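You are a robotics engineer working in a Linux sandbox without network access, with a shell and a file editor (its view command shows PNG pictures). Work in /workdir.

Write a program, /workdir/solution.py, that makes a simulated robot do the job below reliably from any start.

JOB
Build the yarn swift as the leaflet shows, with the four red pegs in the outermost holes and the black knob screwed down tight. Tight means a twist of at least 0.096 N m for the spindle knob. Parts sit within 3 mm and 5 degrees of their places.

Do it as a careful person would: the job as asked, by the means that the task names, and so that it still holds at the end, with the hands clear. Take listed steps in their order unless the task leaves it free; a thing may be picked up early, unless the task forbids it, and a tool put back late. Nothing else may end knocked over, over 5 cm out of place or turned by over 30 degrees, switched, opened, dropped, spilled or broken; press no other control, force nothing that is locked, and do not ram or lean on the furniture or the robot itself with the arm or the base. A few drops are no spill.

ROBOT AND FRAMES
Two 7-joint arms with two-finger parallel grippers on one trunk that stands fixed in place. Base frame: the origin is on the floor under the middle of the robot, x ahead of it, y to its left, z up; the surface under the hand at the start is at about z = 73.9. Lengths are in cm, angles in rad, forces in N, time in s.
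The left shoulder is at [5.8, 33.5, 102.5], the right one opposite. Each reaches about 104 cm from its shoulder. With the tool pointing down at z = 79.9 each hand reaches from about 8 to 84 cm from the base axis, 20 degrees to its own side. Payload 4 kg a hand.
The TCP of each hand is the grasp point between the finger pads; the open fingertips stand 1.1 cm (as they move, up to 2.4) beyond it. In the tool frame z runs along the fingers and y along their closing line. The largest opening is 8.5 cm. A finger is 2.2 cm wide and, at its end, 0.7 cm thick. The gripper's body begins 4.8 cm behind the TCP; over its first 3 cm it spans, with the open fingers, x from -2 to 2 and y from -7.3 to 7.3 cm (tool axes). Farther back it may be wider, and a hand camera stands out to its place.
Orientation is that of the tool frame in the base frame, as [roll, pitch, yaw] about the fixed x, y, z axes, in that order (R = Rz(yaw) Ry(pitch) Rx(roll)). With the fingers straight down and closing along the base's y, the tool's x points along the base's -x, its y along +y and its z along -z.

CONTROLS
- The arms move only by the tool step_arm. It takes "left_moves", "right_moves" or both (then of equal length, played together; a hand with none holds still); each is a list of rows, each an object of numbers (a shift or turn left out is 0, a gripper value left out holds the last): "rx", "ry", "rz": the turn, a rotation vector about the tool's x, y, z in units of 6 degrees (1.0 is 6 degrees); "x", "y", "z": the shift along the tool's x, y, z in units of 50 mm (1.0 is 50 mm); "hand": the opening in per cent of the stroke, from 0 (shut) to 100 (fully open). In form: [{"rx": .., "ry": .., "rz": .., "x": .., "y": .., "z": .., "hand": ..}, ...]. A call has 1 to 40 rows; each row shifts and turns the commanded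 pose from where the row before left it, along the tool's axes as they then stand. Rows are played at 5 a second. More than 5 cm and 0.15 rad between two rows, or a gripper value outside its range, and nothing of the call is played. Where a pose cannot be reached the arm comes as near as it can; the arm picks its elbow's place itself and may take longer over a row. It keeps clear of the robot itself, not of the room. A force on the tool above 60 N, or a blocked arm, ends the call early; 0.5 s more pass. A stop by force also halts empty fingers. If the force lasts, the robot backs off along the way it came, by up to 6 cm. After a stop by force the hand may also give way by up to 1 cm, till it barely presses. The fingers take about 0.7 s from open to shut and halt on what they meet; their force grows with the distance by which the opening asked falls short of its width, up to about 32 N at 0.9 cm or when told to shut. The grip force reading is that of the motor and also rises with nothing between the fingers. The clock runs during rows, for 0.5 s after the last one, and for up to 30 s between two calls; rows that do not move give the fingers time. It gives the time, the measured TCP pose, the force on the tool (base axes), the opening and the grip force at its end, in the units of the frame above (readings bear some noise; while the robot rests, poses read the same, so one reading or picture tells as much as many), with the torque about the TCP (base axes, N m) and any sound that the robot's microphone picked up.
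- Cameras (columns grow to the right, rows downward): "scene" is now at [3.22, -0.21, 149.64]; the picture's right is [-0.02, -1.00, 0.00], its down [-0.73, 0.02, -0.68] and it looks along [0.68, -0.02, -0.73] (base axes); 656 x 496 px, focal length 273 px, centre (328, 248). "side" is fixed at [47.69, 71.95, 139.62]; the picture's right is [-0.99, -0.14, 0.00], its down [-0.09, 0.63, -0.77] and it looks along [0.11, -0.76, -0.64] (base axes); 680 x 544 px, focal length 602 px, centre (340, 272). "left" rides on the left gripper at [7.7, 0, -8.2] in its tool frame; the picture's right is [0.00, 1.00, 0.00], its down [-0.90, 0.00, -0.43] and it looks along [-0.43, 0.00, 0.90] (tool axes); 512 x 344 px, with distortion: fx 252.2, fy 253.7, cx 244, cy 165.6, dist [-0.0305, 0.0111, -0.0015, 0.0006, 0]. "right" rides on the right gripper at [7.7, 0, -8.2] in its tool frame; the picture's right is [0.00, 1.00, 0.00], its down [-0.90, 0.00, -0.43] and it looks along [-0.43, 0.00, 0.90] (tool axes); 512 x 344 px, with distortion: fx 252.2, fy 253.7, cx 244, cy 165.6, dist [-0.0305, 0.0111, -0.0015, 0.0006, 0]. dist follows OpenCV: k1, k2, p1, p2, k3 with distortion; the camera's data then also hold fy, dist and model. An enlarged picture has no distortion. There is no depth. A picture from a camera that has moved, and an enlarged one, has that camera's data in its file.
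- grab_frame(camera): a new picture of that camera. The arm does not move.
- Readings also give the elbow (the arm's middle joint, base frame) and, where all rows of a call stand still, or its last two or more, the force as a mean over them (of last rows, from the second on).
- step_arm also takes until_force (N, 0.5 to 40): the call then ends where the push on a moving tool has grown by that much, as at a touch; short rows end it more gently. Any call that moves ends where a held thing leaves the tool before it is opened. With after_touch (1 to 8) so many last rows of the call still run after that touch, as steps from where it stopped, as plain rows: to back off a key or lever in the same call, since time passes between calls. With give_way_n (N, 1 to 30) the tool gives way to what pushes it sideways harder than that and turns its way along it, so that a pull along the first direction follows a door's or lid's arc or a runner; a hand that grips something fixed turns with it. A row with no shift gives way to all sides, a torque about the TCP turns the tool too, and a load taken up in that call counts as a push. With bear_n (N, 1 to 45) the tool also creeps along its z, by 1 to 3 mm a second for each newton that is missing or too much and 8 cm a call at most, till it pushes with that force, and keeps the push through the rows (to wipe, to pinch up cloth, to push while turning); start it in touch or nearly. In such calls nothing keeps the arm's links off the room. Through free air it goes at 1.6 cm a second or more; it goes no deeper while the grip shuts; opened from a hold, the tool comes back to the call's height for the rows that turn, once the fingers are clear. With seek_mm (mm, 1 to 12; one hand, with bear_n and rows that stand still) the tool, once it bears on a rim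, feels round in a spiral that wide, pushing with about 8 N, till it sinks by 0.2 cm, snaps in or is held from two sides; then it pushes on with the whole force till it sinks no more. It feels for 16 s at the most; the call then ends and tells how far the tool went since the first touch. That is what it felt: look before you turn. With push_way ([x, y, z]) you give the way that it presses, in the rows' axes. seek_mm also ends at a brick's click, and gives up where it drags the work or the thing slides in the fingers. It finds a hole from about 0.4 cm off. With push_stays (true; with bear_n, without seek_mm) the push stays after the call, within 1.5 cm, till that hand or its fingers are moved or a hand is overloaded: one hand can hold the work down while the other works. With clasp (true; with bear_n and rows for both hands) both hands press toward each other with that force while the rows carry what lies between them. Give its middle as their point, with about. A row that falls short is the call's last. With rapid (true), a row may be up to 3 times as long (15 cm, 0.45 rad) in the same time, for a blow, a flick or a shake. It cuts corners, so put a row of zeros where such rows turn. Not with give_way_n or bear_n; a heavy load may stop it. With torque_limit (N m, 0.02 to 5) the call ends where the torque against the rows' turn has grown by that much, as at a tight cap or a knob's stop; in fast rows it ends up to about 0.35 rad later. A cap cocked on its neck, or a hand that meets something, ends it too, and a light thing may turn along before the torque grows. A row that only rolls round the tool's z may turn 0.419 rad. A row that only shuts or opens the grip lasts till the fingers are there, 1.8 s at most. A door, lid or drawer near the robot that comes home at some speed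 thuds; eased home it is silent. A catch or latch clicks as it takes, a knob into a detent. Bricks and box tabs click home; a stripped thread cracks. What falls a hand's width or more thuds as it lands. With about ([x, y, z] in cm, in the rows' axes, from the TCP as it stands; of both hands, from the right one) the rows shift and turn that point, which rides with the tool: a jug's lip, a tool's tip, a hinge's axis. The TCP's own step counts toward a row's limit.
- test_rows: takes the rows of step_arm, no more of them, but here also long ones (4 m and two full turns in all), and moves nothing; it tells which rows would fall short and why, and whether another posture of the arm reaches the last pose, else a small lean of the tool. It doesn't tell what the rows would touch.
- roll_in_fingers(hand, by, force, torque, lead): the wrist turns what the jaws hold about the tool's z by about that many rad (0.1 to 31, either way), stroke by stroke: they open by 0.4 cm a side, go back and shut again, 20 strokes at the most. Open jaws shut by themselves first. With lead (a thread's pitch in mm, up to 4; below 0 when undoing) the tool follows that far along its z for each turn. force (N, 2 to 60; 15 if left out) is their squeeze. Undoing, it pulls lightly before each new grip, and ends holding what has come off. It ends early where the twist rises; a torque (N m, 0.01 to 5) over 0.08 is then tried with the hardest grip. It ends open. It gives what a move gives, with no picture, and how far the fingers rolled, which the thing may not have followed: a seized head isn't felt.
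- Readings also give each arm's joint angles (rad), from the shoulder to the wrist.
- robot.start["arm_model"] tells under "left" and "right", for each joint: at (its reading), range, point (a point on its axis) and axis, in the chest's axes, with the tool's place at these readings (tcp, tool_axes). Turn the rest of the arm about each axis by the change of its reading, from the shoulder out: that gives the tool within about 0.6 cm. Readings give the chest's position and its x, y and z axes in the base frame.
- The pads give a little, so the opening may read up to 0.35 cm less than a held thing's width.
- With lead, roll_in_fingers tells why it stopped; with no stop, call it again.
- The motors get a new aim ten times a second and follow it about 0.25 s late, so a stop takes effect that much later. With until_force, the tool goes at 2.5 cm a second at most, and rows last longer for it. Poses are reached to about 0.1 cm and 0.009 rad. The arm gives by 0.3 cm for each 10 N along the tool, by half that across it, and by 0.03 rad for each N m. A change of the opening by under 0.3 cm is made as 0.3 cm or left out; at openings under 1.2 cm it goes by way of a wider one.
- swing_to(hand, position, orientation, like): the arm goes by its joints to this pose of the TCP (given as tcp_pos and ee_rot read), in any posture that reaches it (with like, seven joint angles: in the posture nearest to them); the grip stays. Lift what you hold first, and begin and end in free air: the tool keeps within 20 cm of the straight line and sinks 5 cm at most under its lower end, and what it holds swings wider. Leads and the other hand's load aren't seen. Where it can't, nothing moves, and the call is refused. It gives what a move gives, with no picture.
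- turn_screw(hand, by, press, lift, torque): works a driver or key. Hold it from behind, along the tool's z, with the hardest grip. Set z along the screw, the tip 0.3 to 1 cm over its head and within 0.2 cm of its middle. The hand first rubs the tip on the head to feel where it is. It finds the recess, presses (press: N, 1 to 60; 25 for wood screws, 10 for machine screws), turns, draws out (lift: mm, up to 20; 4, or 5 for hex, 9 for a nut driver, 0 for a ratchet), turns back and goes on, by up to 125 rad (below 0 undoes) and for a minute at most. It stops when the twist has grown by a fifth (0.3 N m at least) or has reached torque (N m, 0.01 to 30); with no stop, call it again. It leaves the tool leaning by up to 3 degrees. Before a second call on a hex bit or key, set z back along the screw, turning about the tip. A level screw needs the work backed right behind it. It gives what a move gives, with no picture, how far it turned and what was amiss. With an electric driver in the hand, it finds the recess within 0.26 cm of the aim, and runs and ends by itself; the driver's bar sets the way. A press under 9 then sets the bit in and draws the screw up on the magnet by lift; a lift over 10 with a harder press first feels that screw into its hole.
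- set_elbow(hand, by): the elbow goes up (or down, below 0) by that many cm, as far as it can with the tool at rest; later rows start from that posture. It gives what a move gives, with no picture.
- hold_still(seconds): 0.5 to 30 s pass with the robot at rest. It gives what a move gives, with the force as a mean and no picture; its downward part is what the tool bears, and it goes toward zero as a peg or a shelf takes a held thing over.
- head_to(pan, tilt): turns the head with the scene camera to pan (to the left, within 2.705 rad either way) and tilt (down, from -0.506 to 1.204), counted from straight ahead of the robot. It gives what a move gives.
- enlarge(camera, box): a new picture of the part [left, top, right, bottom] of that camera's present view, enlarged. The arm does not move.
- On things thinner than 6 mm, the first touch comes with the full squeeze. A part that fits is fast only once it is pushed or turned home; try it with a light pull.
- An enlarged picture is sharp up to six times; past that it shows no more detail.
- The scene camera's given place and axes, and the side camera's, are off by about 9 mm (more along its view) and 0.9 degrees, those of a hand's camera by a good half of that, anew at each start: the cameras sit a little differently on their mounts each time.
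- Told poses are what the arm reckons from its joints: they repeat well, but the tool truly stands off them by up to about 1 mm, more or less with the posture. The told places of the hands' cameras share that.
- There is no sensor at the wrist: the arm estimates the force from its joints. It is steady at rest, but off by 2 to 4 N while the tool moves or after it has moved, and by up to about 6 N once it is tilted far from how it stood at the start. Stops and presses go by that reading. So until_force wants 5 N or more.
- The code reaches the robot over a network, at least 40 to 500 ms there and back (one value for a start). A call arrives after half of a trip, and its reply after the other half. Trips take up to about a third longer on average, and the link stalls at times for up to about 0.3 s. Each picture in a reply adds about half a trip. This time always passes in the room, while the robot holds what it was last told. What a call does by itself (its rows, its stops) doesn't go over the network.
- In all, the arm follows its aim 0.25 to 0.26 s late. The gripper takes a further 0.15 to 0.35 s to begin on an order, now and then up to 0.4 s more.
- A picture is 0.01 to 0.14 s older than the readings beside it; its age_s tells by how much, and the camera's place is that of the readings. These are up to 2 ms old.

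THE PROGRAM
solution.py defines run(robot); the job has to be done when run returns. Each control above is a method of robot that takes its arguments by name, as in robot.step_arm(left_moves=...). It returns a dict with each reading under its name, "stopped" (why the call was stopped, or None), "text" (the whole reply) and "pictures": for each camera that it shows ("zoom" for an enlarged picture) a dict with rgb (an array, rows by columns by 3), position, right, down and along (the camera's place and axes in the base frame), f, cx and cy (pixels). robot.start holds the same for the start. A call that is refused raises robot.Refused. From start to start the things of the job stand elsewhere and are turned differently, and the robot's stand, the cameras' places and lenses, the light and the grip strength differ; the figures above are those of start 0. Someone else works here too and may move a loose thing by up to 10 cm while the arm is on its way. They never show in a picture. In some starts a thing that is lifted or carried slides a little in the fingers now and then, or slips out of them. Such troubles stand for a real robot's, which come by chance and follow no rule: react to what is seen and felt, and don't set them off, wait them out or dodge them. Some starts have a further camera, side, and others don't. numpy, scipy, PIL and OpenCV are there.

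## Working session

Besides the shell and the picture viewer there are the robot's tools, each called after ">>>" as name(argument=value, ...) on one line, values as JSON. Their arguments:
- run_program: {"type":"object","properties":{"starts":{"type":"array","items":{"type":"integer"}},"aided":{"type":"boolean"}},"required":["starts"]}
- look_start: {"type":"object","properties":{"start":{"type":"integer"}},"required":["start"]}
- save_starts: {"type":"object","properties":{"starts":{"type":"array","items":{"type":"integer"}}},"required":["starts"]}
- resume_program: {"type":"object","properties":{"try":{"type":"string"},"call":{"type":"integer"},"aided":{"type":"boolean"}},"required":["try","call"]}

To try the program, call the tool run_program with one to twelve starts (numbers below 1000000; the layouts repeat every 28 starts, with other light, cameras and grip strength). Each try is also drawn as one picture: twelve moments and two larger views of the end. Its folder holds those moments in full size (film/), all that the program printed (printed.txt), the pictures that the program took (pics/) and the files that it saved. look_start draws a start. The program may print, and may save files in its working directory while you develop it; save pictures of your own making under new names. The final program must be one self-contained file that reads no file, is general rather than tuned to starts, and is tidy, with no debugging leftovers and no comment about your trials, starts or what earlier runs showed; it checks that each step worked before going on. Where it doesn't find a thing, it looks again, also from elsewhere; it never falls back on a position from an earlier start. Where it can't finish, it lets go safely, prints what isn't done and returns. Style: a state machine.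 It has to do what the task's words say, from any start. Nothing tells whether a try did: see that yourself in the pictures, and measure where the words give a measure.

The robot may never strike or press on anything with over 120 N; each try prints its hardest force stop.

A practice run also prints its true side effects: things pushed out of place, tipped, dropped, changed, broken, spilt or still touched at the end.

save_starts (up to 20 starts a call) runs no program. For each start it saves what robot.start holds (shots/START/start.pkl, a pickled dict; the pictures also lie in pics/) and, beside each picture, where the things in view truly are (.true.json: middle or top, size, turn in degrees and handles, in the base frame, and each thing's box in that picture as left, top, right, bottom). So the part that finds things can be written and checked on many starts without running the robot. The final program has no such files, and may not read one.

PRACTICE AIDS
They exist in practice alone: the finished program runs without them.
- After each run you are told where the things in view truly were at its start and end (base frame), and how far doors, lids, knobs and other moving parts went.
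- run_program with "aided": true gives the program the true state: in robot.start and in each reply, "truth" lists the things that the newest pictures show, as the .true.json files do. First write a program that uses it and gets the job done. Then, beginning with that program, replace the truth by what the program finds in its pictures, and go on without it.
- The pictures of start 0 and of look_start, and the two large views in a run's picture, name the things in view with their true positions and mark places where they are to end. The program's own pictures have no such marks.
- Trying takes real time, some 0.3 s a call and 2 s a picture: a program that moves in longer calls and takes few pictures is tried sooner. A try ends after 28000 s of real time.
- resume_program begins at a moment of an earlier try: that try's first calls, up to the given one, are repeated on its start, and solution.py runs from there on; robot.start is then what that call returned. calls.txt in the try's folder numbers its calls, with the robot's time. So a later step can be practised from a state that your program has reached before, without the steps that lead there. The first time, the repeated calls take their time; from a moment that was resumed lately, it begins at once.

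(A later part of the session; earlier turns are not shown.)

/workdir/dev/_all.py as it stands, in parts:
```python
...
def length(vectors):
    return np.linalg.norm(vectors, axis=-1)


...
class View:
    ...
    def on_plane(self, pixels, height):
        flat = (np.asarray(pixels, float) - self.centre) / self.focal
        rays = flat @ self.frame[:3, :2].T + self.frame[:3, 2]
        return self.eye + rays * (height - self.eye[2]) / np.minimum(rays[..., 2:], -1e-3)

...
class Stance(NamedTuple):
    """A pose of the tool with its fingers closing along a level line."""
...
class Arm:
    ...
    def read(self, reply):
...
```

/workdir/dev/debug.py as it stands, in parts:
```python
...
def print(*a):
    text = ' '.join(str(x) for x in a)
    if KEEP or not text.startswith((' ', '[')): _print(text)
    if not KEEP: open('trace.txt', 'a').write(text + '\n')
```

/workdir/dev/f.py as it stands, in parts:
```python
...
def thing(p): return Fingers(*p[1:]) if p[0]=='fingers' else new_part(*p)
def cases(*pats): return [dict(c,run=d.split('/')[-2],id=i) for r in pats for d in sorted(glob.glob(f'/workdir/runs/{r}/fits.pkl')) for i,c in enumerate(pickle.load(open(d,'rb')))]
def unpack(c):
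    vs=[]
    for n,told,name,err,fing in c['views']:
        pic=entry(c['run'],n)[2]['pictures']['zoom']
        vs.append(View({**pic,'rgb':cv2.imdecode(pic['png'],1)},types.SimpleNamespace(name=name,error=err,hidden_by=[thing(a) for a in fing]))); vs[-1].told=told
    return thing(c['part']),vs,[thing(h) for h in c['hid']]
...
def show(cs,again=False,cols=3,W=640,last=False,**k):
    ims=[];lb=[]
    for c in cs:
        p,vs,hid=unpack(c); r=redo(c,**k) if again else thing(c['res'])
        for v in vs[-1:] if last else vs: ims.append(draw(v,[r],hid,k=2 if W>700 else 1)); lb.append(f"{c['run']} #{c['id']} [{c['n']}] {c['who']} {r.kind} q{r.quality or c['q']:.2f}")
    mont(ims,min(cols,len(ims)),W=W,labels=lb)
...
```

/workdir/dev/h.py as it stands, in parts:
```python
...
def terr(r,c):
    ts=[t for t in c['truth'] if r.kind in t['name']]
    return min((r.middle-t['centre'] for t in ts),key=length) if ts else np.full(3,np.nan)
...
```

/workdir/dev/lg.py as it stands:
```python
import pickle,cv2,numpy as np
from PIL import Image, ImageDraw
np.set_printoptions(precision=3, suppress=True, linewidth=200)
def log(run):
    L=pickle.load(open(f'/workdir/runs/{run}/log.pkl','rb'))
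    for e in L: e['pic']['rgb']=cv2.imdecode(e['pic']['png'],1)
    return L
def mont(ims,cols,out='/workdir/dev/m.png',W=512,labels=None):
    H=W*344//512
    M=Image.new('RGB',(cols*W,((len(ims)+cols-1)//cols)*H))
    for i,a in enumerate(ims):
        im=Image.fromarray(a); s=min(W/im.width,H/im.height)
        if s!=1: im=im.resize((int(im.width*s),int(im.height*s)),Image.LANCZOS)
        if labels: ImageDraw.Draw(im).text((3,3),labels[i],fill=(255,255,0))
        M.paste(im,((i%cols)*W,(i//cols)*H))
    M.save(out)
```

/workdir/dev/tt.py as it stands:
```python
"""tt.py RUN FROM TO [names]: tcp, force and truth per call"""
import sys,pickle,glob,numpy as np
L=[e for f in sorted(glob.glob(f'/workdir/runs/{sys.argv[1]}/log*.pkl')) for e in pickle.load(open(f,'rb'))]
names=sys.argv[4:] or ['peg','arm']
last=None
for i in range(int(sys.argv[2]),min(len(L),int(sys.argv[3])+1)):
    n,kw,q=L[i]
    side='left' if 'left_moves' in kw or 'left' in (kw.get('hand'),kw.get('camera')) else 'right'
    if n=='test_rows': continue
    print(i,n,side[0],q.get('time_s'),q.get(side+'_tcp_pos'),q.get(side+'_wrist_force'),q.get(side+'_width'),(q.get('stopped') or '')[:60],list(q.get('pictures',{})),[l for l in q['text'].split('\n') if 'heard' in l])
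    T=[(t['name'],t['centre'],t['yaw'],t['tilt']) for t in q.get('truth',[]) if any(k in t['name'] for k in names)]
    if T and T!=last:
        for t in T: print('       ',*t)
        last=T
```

```bash
cd /workdir && python3 dev/tt.py 027_start18 438 449 peg dark | cut -c1-170 | grep -v -E "\[6[0-9]\.[0-9], (4[4-9]|5[0-9])"; cat dev/x_release.py; cat dev/cyc.py
```

```text
438 step_arm l 719.9 [81.4, 32.54, 82.69] [-2.0, 0.4, -0.6] 1.63  [] []
        dark swift arm [70.7, 16.8, 78.5] 55.0 0
        red swift peg [81.6, 32.5, 82.4] -78.0 1
439 enlarge l None None None None  ['zoom'] []
440 enlarge r None None None None  ['zoom'] []
441 step_arm l 721.8 [81.4, 32.53, 82.58] [-1.7, 0.1, -0.7] 1.63  [] []
        dark swift arm [70.7, 16.8, 78.5] 55.0 0
        red swift peg [81.6, 32.5, 82.3] -78.0 1
442 enlarge l None None None None  ['zoom'] []
443 enlarge r None None None None  ['zoom'] []
444 step_arm l 725.0 [81.4, 32.53, 82.6] [-1.6, 0.2, -0.7] 2.71  [] []
        dark swift arm [70.6, 16.8, 78.5] 57.0 0
        red swift peg [86.9, 28.4, 74.1] -120.0 90
445 step_arm l 726.9 [81.37, 32.6, 91.25] [-1.1, 1.5, -0.4] 2.71  [] []
447 enlarge r None None None None  ['zoom'] []
448 enlarge r None None None None  ['zoom'] []
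449 enlarge r None None None None  ['zoom'] []

# ---- experiment: regrip / release cycles
SEATS.update({"peg 1": in_hole("pale", -1), "peg 2": in_hole("pale", 1), "peg 3": in_hole("dark", -1), "peg 4": in_hole("dark", 1)})
_seat = Builder.seat
CYC = []
BUDGET = 1500
def _pegs(): return [t for t in REC.truth if 'red swift peg' in t['name']]
def _near(p):
    P = _pegs(); return min(P, key=lambda t: length(p - t['centre'])) if P else None
def _bars(): return [(t['yaw'], t['tilt']) for k in ('pale', 'dark') for t in REC.truth if k + ' swift' in t['name']]
def seat(self):
    nxt = _seat(self)
    if not self.name.startswith('peg'): return nxt
    arm = self.arm; peg = self.scene.loose[self.name]; rng = np.random.default_rng(int(abs(peg.place[0] * 1e5)))
    mid = peg.middle
    def check():
        arm.camera.look(); t = _near(mid)
        return t if t and t['tilt'] < 10 and length(mid - t['centre']) < 2.5 else None
    t = check()
    wide = 100 * (opening_for(peg) - 0.4) / WIDE_OPEN
    T0 = arm.tool; A = T0[:3, :3]; bottom = peg.place; now = [T0]
    def rows(*Ts):
        out = []
        for T in Ts:
            c = seen_from(now[0], T); now[0] = T; out += [row(c[:3, 3], turn_vector(c[:3, :3])), row()]
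        return out
    radial = (mid - self.scene.loose['foot'].place) * (1, 1, 0); radial /= length(radial)
    # upright the hand first
    fix = turn(np.cross(peg.axis, UP)); T0 = pose(bottom - fix @ bottom, fix) @ T0
    c0 = np.array(t['centre']) if t else 0
    n = 0
    while t and n < 45 and len(REC.log) < BUDGET and not any(b[1] >= 1 for b in _bars()):
        n += 1
        d = (np.array(t['centre']) - c0) * (1, 1, 0)
        if length(d) > 0.25: T0 = pose(d) @ T0; bottom = bottom + d; c0 = c0 + d; mid = mid + d
        tilt, way = rng.choice([0, 0, 1, 1.5]), rng.integers(4)
        dz, off, style = rng.choice([0.2, 0.1, 0, 0, -0.1]), rng.choice([0, 0, 0.1, -0.1]), rng.choice(['A', 'B'])
        arm.step(rows(T0) + [row(), {'hand': 0}]); t0 = check(); G = arm.tool; b0 = _bars(); w = float(arm.opening)
        if not t0: print('CYC thrown at grip'); t = None; break
        R = turn(level(arm.stance.heading + way * np.pi / 2) * tilt * DEG)
        T1 = pose(bottom - R @ bottom + off * radial + UP * dz, R) @ T0
        arm.step(rows(pose(UP * 0.2) @ T0, pose(UP * (0.2 - dz)) @ T1, T1) + [row(), row()]); t1 = check(); b1 = _bars()
        F = REC.log[-2][2][arm.side + '_wrist_force']
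        M = arm.tool @ np.linalg.inv(G); mv = carried(M, bottom) - bottom; H = turn(UP * arm.stance.heading)
        if style == 'A': arm.step([{'hand': wide}])
        else: arm.step([{'hand': 100 * o / WIDE_OPEN} for o in (w - 0.55, w - 0.2, w + 0.15, w + 0.5)] + [{'hand': wide}])
        t = check(); b2 = _bars()
        rec = dict(name=self.name, call=len(REC.log), style=str(style), tilt=float(tilt), way=int(way), dz=float(dz), off=float(off), mv=(mv @ H).round(3).tolist(), rad=round(float(mv @ radial), 3),
                   rot=np.degrees(turn_vector(M[:3, :3]) @ H).round(2).tolist(), radial=round(float(radial @ H[:, 1]), 2), F=F, w=w, bars=(b0, b1, b2), thrown=not t, up=len(self.scene.seated) - 4,
                   dyaw=None if not (t and t1) else float(nearest(t['yaw'] - t1['yaw'], 0, 180)), ptilt=t and t['tilt'])
        CYC.append(rec); print(' CYC', rec)
    pickle.dump(CYC, open('cyc.pkl', 'wb'))
    print(self.name, n, 'ok' if t else 'THROWN')
    if len(REC.log) > BUDGET - 150: return State.END
    return nxt
Builder.seat = seat
_choose = Builder.choose
Builder.choose = lambda self: State.END if len(REC.log) > BUDGET - 100 else _choose(self)
Builder.push = lambda self: State.END
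import pickle,glob,numpy as np,sys
C=[dict(c,run=f.split('/')[-2]) for f in sorted(glob.glob(f'/workdir/runs/{sys.argv[1]}/cyc.pkl')) for c in pickle.load(open(f,'rb'))]
def tab(name,f,C=C):
    d={}
    for c in C: d.setdefault(f(c),[]).append(c)
    print(name,' | '.join(f"{k}: {sum(c['thrown'] for c in v)}+{sum(abs(c['dyaw'] or 0)>=3 for c in v)}/{len(v)}" for k,v in sorted(d.items())))
```

```bash
cd /workdir; cat dev/h.py; for r in 9 10; do sed -n '/INJECTED DROP pale/,$p' runs/027_start$r/trace.txt | cut -c1-200 | head -24; done; cat > /tmp/q.py <<'E'
import sys; sys.argv=['x']
exec(open('/workdir/dev/f.py').read())
sel=[]
for r in ('027_start9','027_start10'):
    C=[c for c in cases(r) if c['who']=='identify' and c['part'][0]=='pale']
    print(r,[(c['id'],c['views'][0][2],round(c['q'],2)) for c in C[:14]])
    sel+= [C[0]]+[c for c in C if c['views'][0][2]!='scene'][:1]
    print([t for t in C[0]['truth'] if 'pale' in t['name']])
sel+=[cases('027_start15')[485]]
show(sel,cols=3)
E
python3 /tmp/q.py
```

```text
import sys,glob,os,pickle,time,json; sys.path.insert(0,'/workdir/dev')
from lg import *
src=''.join(open(f).read() for f in sorted(glob.glob('/workdir/src/[a-y]_*.py')))
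open('/workdir/dev/_all.py','w').write(src)
exec(compile(src,'/workdir/dev/_all.py','exec'))
def tr(e,k): return [t for t in e['truth'] if k in t['name']]
def tscale(L):
    return [t for e in L for t in e['truth'] if 'arm' in t['name']][0]['size'][0]/42
def tpart(t,k,s):
    c=np.array(t['centre']); c[2]-=t['size'][2]/2
    return new_part(k,pose(c,turn(UP*t['yaw']*DEG)),s)
def draw(view,parts,hidden_by=(),g=0.8,k=1):
    im=(255*(np.clip(view.rgb,0,255)/255)**g).astype(np.uint8)
    if k!=1: im=cv2.resize(im,None,fx=k,fy=k)
    for p in parts:
        E=Edges(p,view,hidden_by)
        if not len(E.points): continue
        E.match(0.06); ok=E.found&(abs(E.errors(p))<2)
        for (u,v),o in zip((E.pixels+.5)*k-.5,ok): cv2.circle(im,(int(round(u*16)),int(round(v*16))),12,(0,255,0) if o else (255,0,255),-1,cv2.LINE_AA,4)
    return im
RUNS=sorted([r.split('/')[-1] for r in glob.glob('/workdir/runs/01[02]_*')], key=lambda s:int(s.split('start')[1]))
def shot_truth(s):
    T={}
    for f in glob.glob(f'/workdir/shots/{s}/pics/*.true.json'):
        for t in json.load(open(f))['things']: T[t['name'],tuple(t['centre'])]=t
    return dict(truth=list(T.values()))
import types
def fit_case(c):
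    vs=[]
    for pic,name,err,fing in c['views']:
        vs.append(View({**pic,'rgb':cv2.imdecode(pic['png'],1)},types.SimpleNamespace(name=name,error=err,hidden_by=[Fingers(*a) for a in fing])))
    return new_part(*c['part']),vs,[new_part(*h) for h in c['hid']]
def terr(r,c):
    ts=[t for t in c['truth'] if r.kind in t['name']]
    return min((r.middle-t['centre'] for t in ts),key=length) if ts else np.full(3,np.nan)
def cases(*runs): return [dict(c,run=r,id=i) for r in runs for i,c in enumerate(pickle.load(open(f'/workdir/dev/fits_{r}.pkl','rb')))]
INJECTED DROP pale at [62.56 29.33 85.77] call 225
line_up: the pale is not in the hand
[225] t=303.8 RECOVER pale left
[229] t=311.1 SURVEY pale left
survey: not found: pale
[243] t=316.4 RECOVER pale left
[244] t=324.0 SURVEY pale left
survey: not found: pale
[282] t=355.7 RECOVER pale left
[286] t=365.7 SURVEY pale left
   [303] #153 identify l pale q0.56 moved [ 0.27 -0.78  0.84] err [23.09 -3.49 -2.07] tilt 2.6/102 dyaw -21.5
[303] t=375.3 CHOOSE pale left
[303] t=375.3 PUSH pale left
push: there is no way to bring the pale to its seat
[303] t=375.3 RECOVER pale left
[304] t=379.8 SURVEY pale left
   [310] #156 confirm s pale q0.43 moved [-0.26 -0.05 -0.02] err [22.83 -3.55 -2.1 ] tilt 2.6/102 dyaw -21.4
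survey: not found: pale
[340] t=411.8 RECOVER pale left
[344] t=422.4 SURVEY pale left
survey: not found: pale
[355] t=422.4 RECOVER pale left
[356] t=430.1 SURVEY pale left
survey: not found: pale
INJECTED DROP pale at [62.59 12.03 86.21] call 238
line_up: the pale is not in the hand
[238] t=281.8 RECOVER pale left
[242] t=289.2 SURVEY pale left
   [247] #100 confirm s foot q0.72 moved [ 0.05  0.01 -0.06] err [ 0.05  0.1  -0.09] tilt 0.6/0
[253] t=294.7 VERIFY pale left
   [259] #107 __init__ r foot q0.70 moved [-0.04 -0.07  0.09] err [-0.04  0.02  0.06] tilt 0.6/0
   watcher 38 cm, -10 deg
   [260] #108 height_of r pale q0.19 moved [-0.02  0.   -0.06] err [8.54 2.82 2.51] tilt 0.2/176 dyaw -5.4
   => height over seat inf
verify: the pale is not seated
[260] t=304.1 RECOVER pale left
[264] t=312.5 SURVEY pale left
   [266] #109 confirm s foot q0.71 moved [ 0.04  0.01 -0.06] err [ 0.05  0.1  -0.09] tilt 0.6/0
   [267] #110 confirm s pale q0.24 moved [ 0.84 -0.89  0.06] err [9.4  2.   7.84] tilt 0.4/176 dyaw -6.9
   [274] #117 identify s pale q0.64 moved [-0.94 -0.3   0.85] err [ 0.39 -0.12 -0.36] tilt 3.3/176 dyaw 0.3
   [274] #118 identify s pale q0.62 moved [ 0.14 -0.8  -0.08] err [ 1.14 -0.67 -0.84] tilt 0.8/176 dyaw 2.2
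[274] t=312.5 CHOOSE pale left
[274] t=312.5 PUSH pale left
push: there is no way to bring the pale to its seat
[274] t=312.5 RECOVER pale left
[275] t=318.1 SURVEY pale left
   [278] #120 confirm s pale q0.63 moved [ 0.05 -0.05 -0.02] err [ 0.44 -0.17 -0.38] tilt 3.1/176 dyaw 0.4
[284] t=318.1 CHOOSE pale left
027_start9 [(105, 'scene', 0.38), (106, 'scene', 0.38), (107, 'scene', 0.48), (108, 'scene', 0.48), (116, 'scene', 0.38), (117, 'scene', 0.42), (118, 'scene', 0.49), (119, 'scene', 0.47), (120, 'left', 0.4), (121, 'left', 0.47), (122, 'left', 0.51), (123, 'left', 0.49), (124, 'left', 0.36), (125, 'left', 0.41)]
[{'name': 'pale swift arm', 'centre': [61.6, 25.5, 77.5], 'size': [42.4, 3.1, 1.7], 'yaw': -65.0, 'tilt': 102, 'foot_top_z': [73.6, 81.3]}]
027_start10 [(117, 'scene', 0.64), (118, 'scene', 0.62), (247, 'scene', 0.63), (248, 'scene', 0.62), (265, 'scene', 0.58), (266, 'scene', 0.61)]
[{'name': 'pale swift arm', 'centre': [55.4, 6.2, 76.6], 'size': [41.0, 3.0, 1.7], 'yaw': -59.0, 'tilt': 176, 'foot_top_z': [74.5, 78.7]}]
```

View /workdir/dev/m.png

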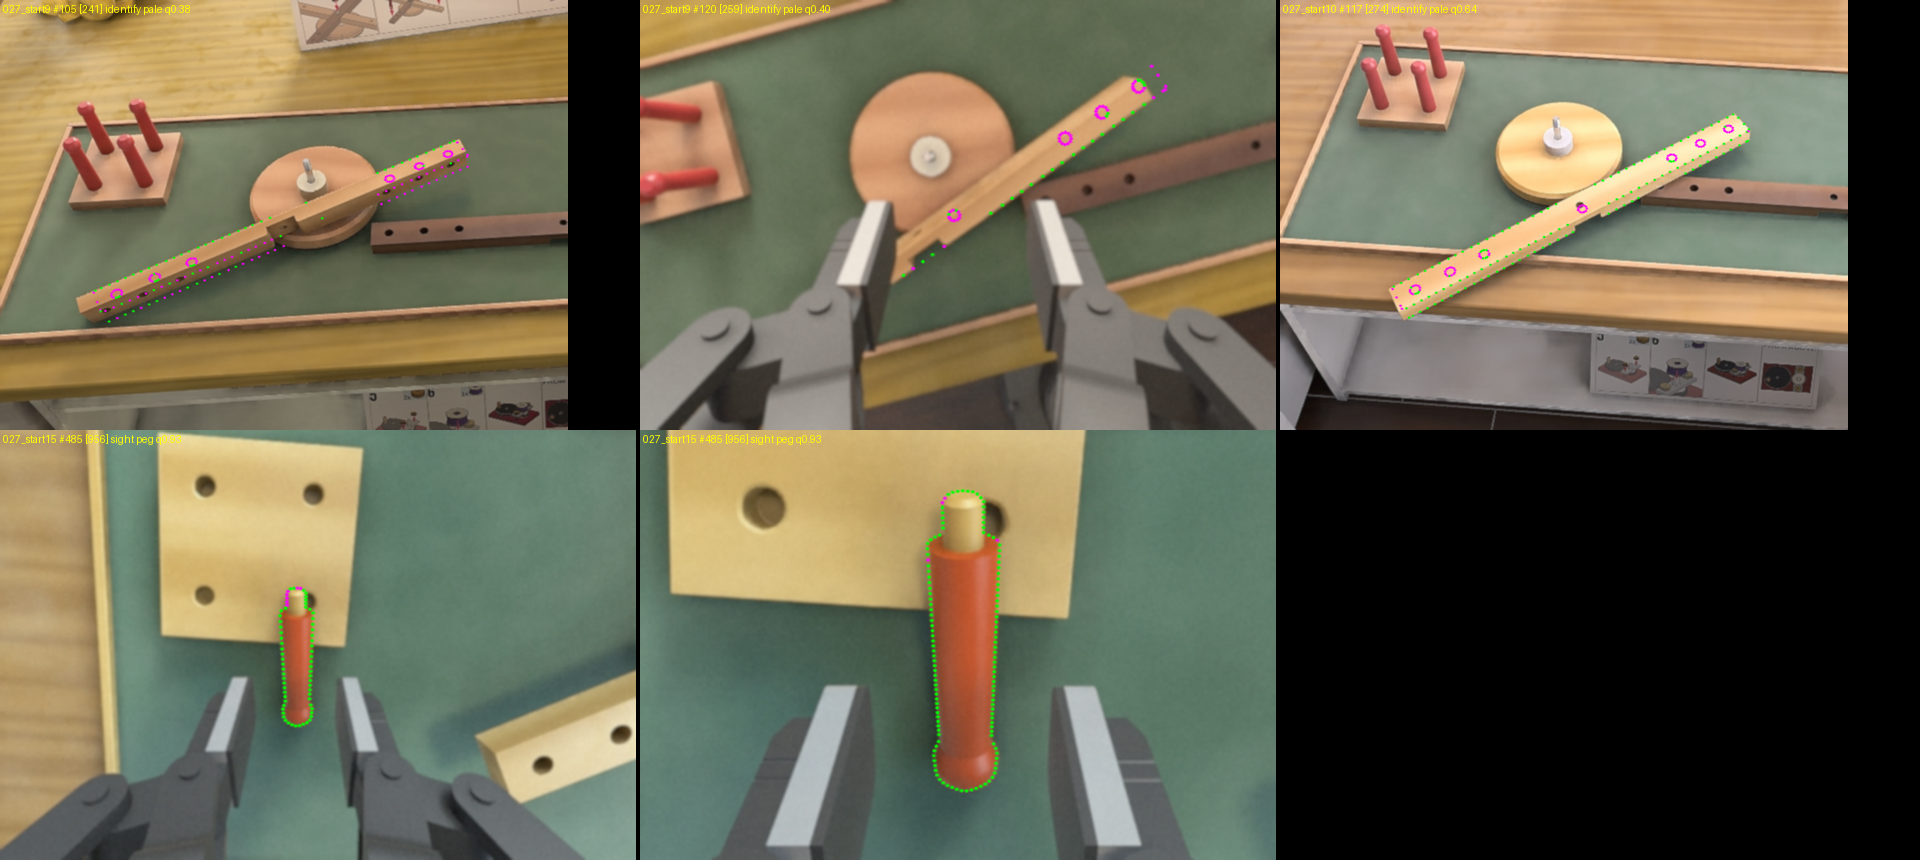

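```bash
cd /workdir
cat > /tmp/q.py <<'E'
import sys; sys.argv=['x']
exec(open('/workdir/dev/f.py').read())
C=cases('026_*','027_*')
for k in ('collar','pale','dark','knob','peg'):
    print(k,sorted((round(c['q'],2)) for c in C if c['who']=='height_of' and c['part'][0]==k and length(terr(thing(c['res']),c))<0.6)[:12])
print('foot identify',sorted((round(c['q'],2),round(float(length(terr(thing(c['res']),c))),1)) for c in C if c['who']=='identify' and c['part'][0]=='foot')[:30])
for k in ('collar','pale','dark','knob','peg'):
    I=[(round(c['q'],2),c['views'][0][2][0]) for c in C if c['who']=='identify' and c['part'][0]==k and length(terr(thing(c['res']),c))>4]
    print(k,'false',sorted(I)[::-1][:10])
c=[c for c in C if c['run']=='027_start3' and c['id']==65]+[c for c in C if c['run']=='027_start15' and c['id']==485]
show(c,cols=3)
p,vs,h=unpack(c[1]); v=vs[0]
k=512/636
pts=np.array([(158,3),(362,19),(346,216),(161,205),(205,56),(313,64),(204,165),(306,171)])*k
P=v.on_plane(pts,74.55+1.4); print(P, length(np.diff(P[[0,1,2,3,0]],axis=0)), length(P[4]-P[5]),length(P[4]-P[6]))
E
python3 /tmp/q.py
```

```text
collar [0.6, 0.72, 0.78, 0.83, 0.84, 0.87, 0.88, 0.88, 0.9, 0.91, 0.91, 0.93]
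pale [0.91, 0.92, 0.94, 0.95, 0.96, 0.97, 0.97, 0.98, 0.98, 0.98, 0.99, 0.99]
dark [0.94, 0.94, 0.95, 0.95, 0.95, 0.95, 0.96, 0.96, 0.98, 0.98, 0.99, 0.99]
knob [0.88, 0.88, 0.89, 0.89, 0.89, 0.89, 0.9, 0.91, 0.91, 0.91, 0.91, 0.91]
peg [0.71, 0.73, 0.74, 0.75, 0.76, 0.77, 0.79, 0.8, 0.8, 0.81, 0.82, 0.85]
foot identify [(0.12, 5.7), (0.12, 6.0), (0.13, 5.9), (0.14, 22.3), (0.15, 5.7), (0.15, 22.3), (0.18, 36.8), (0.19, 37.1), (0.2, 23.7), (0.21, 59.0), (0.21, 59.2), (0.22, 9.9), (0.24, 28.9), (0.24, 74.0), (0.25, 16.8), (0.25, 18.8), (0.25, 31.7), (0.25, 74.2), (0.26, 9.0), (0.27, 16.8), (0.27, 19.1), (0.28, 28.9), (0.28, 29.1), (0.28, 29.7), (0.28, 30.5), (0.28, 30.7), (0.29, 29.3), (0.29, 29.3), (0.33, 20.2), (0.4, 14.8)]
collar false []
pale false [(0.59, 'l'), (0.59, 'l'), (0.58, 's'), (0.57, 'l'), (0.57, 'l'), (0.56, 'l'), (0.55, 's'), (0.55, 'l'), (0.55, 'l'), (0.55, 'l')]
dark false []
knob false [(0.79, 'l'), (0.76, 'l'), (0.73, 'l'), (0.71, 'l'), (0.64, 'l'), (0.57, 's'), (0.57, 's'), (0.57, 's'), (0.57, 's'), (0.56, 's')]
peg false [(0.95, 'r'), (0.73, 'r'), (0.73, 'r'), (0.72, 's'), (0.71, 'r'), (0.7, 's'), (0.7, 's'), (0.69, 's'), (0.68, 's'), (0.68, 'r')]
[[64.6  58.7  75.95]
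 [67.12 48.69 75.95]
 [57.15 46.04 75.95]
 [54.54 56.22 75.95]
 [62.92 55.84 75.95]
 [64.3  50.39 75.95]
 [57.47 54.48 75.95]
 [58.89 49.01 75.95]] [10.32 10.31 10.51 10.36] 5.616468377204766 5.62504172874341
```

View /workdir/dev/m.png

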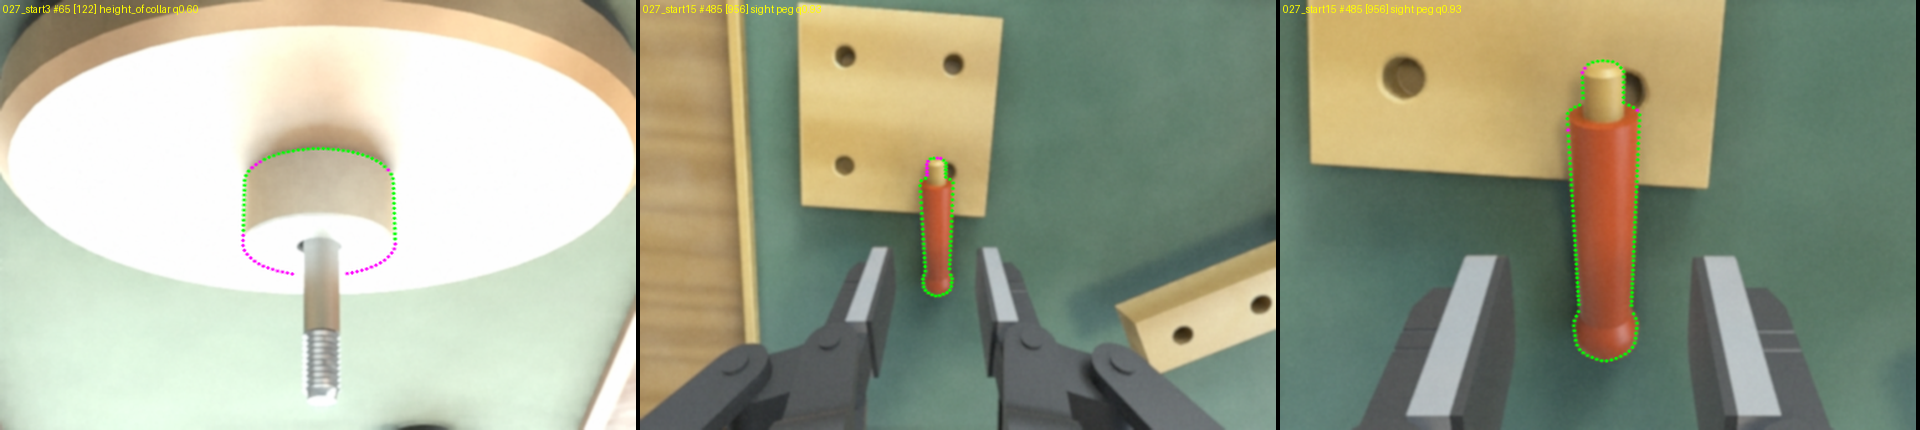

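```bash
cd /workdir && cat > /tmp/q.py <<'E'
import sys; sys.argv=['x']
exec(open('/workdir/dev/f.py').read())
C=cases('026_*','027_*')
sel=[]
for k,n in (('knob',3),('peg',5)):
    I=sorted([c for c in C if c['who']=='identify' and c['part'][0]==k and length(terr(thing(c['res']),c))>4],key=lambda c:-c['q'])
    seen=set()
    for c in I:
        key=(c['run'],c['n']//30)
        if key not in seen and len(seen)<n: seen.add(key); sel.append(c); print(c['run'],c['id'],thing(c['res']).middle,terr(thing(c['res']),c))
show(sel,cols=4,W=440)
E
python3 /tmp/q.py
```

```text
027_start15 202 [35.18 72.82 75.48] [-45.12  68.82  -0.42]
027_start15 195 [36.8  73.26 75.45] [-43.5   69.26  -0.45]
027_start18 53 [75.81 80.24 74.81] [-4.89 91.74 -0.39]
026_start30 502 [ 63.56 -24.1   80.41] [ 0.06 -6.   -3.69]
027_start0 415 [45.54 -5.35 75.79] [  2.54 -10.25  -7.31]
027_start0 305 [45.45 -5.87 75.69] [-34.35 -20.77  -7.31]
026_start30 856 [50.12 16.73 75.43] [ 4.32  1.43 -7.37]
026_start7 53 [70.87 27.41 75.76] [-2.03  2.41 -3.64]
```

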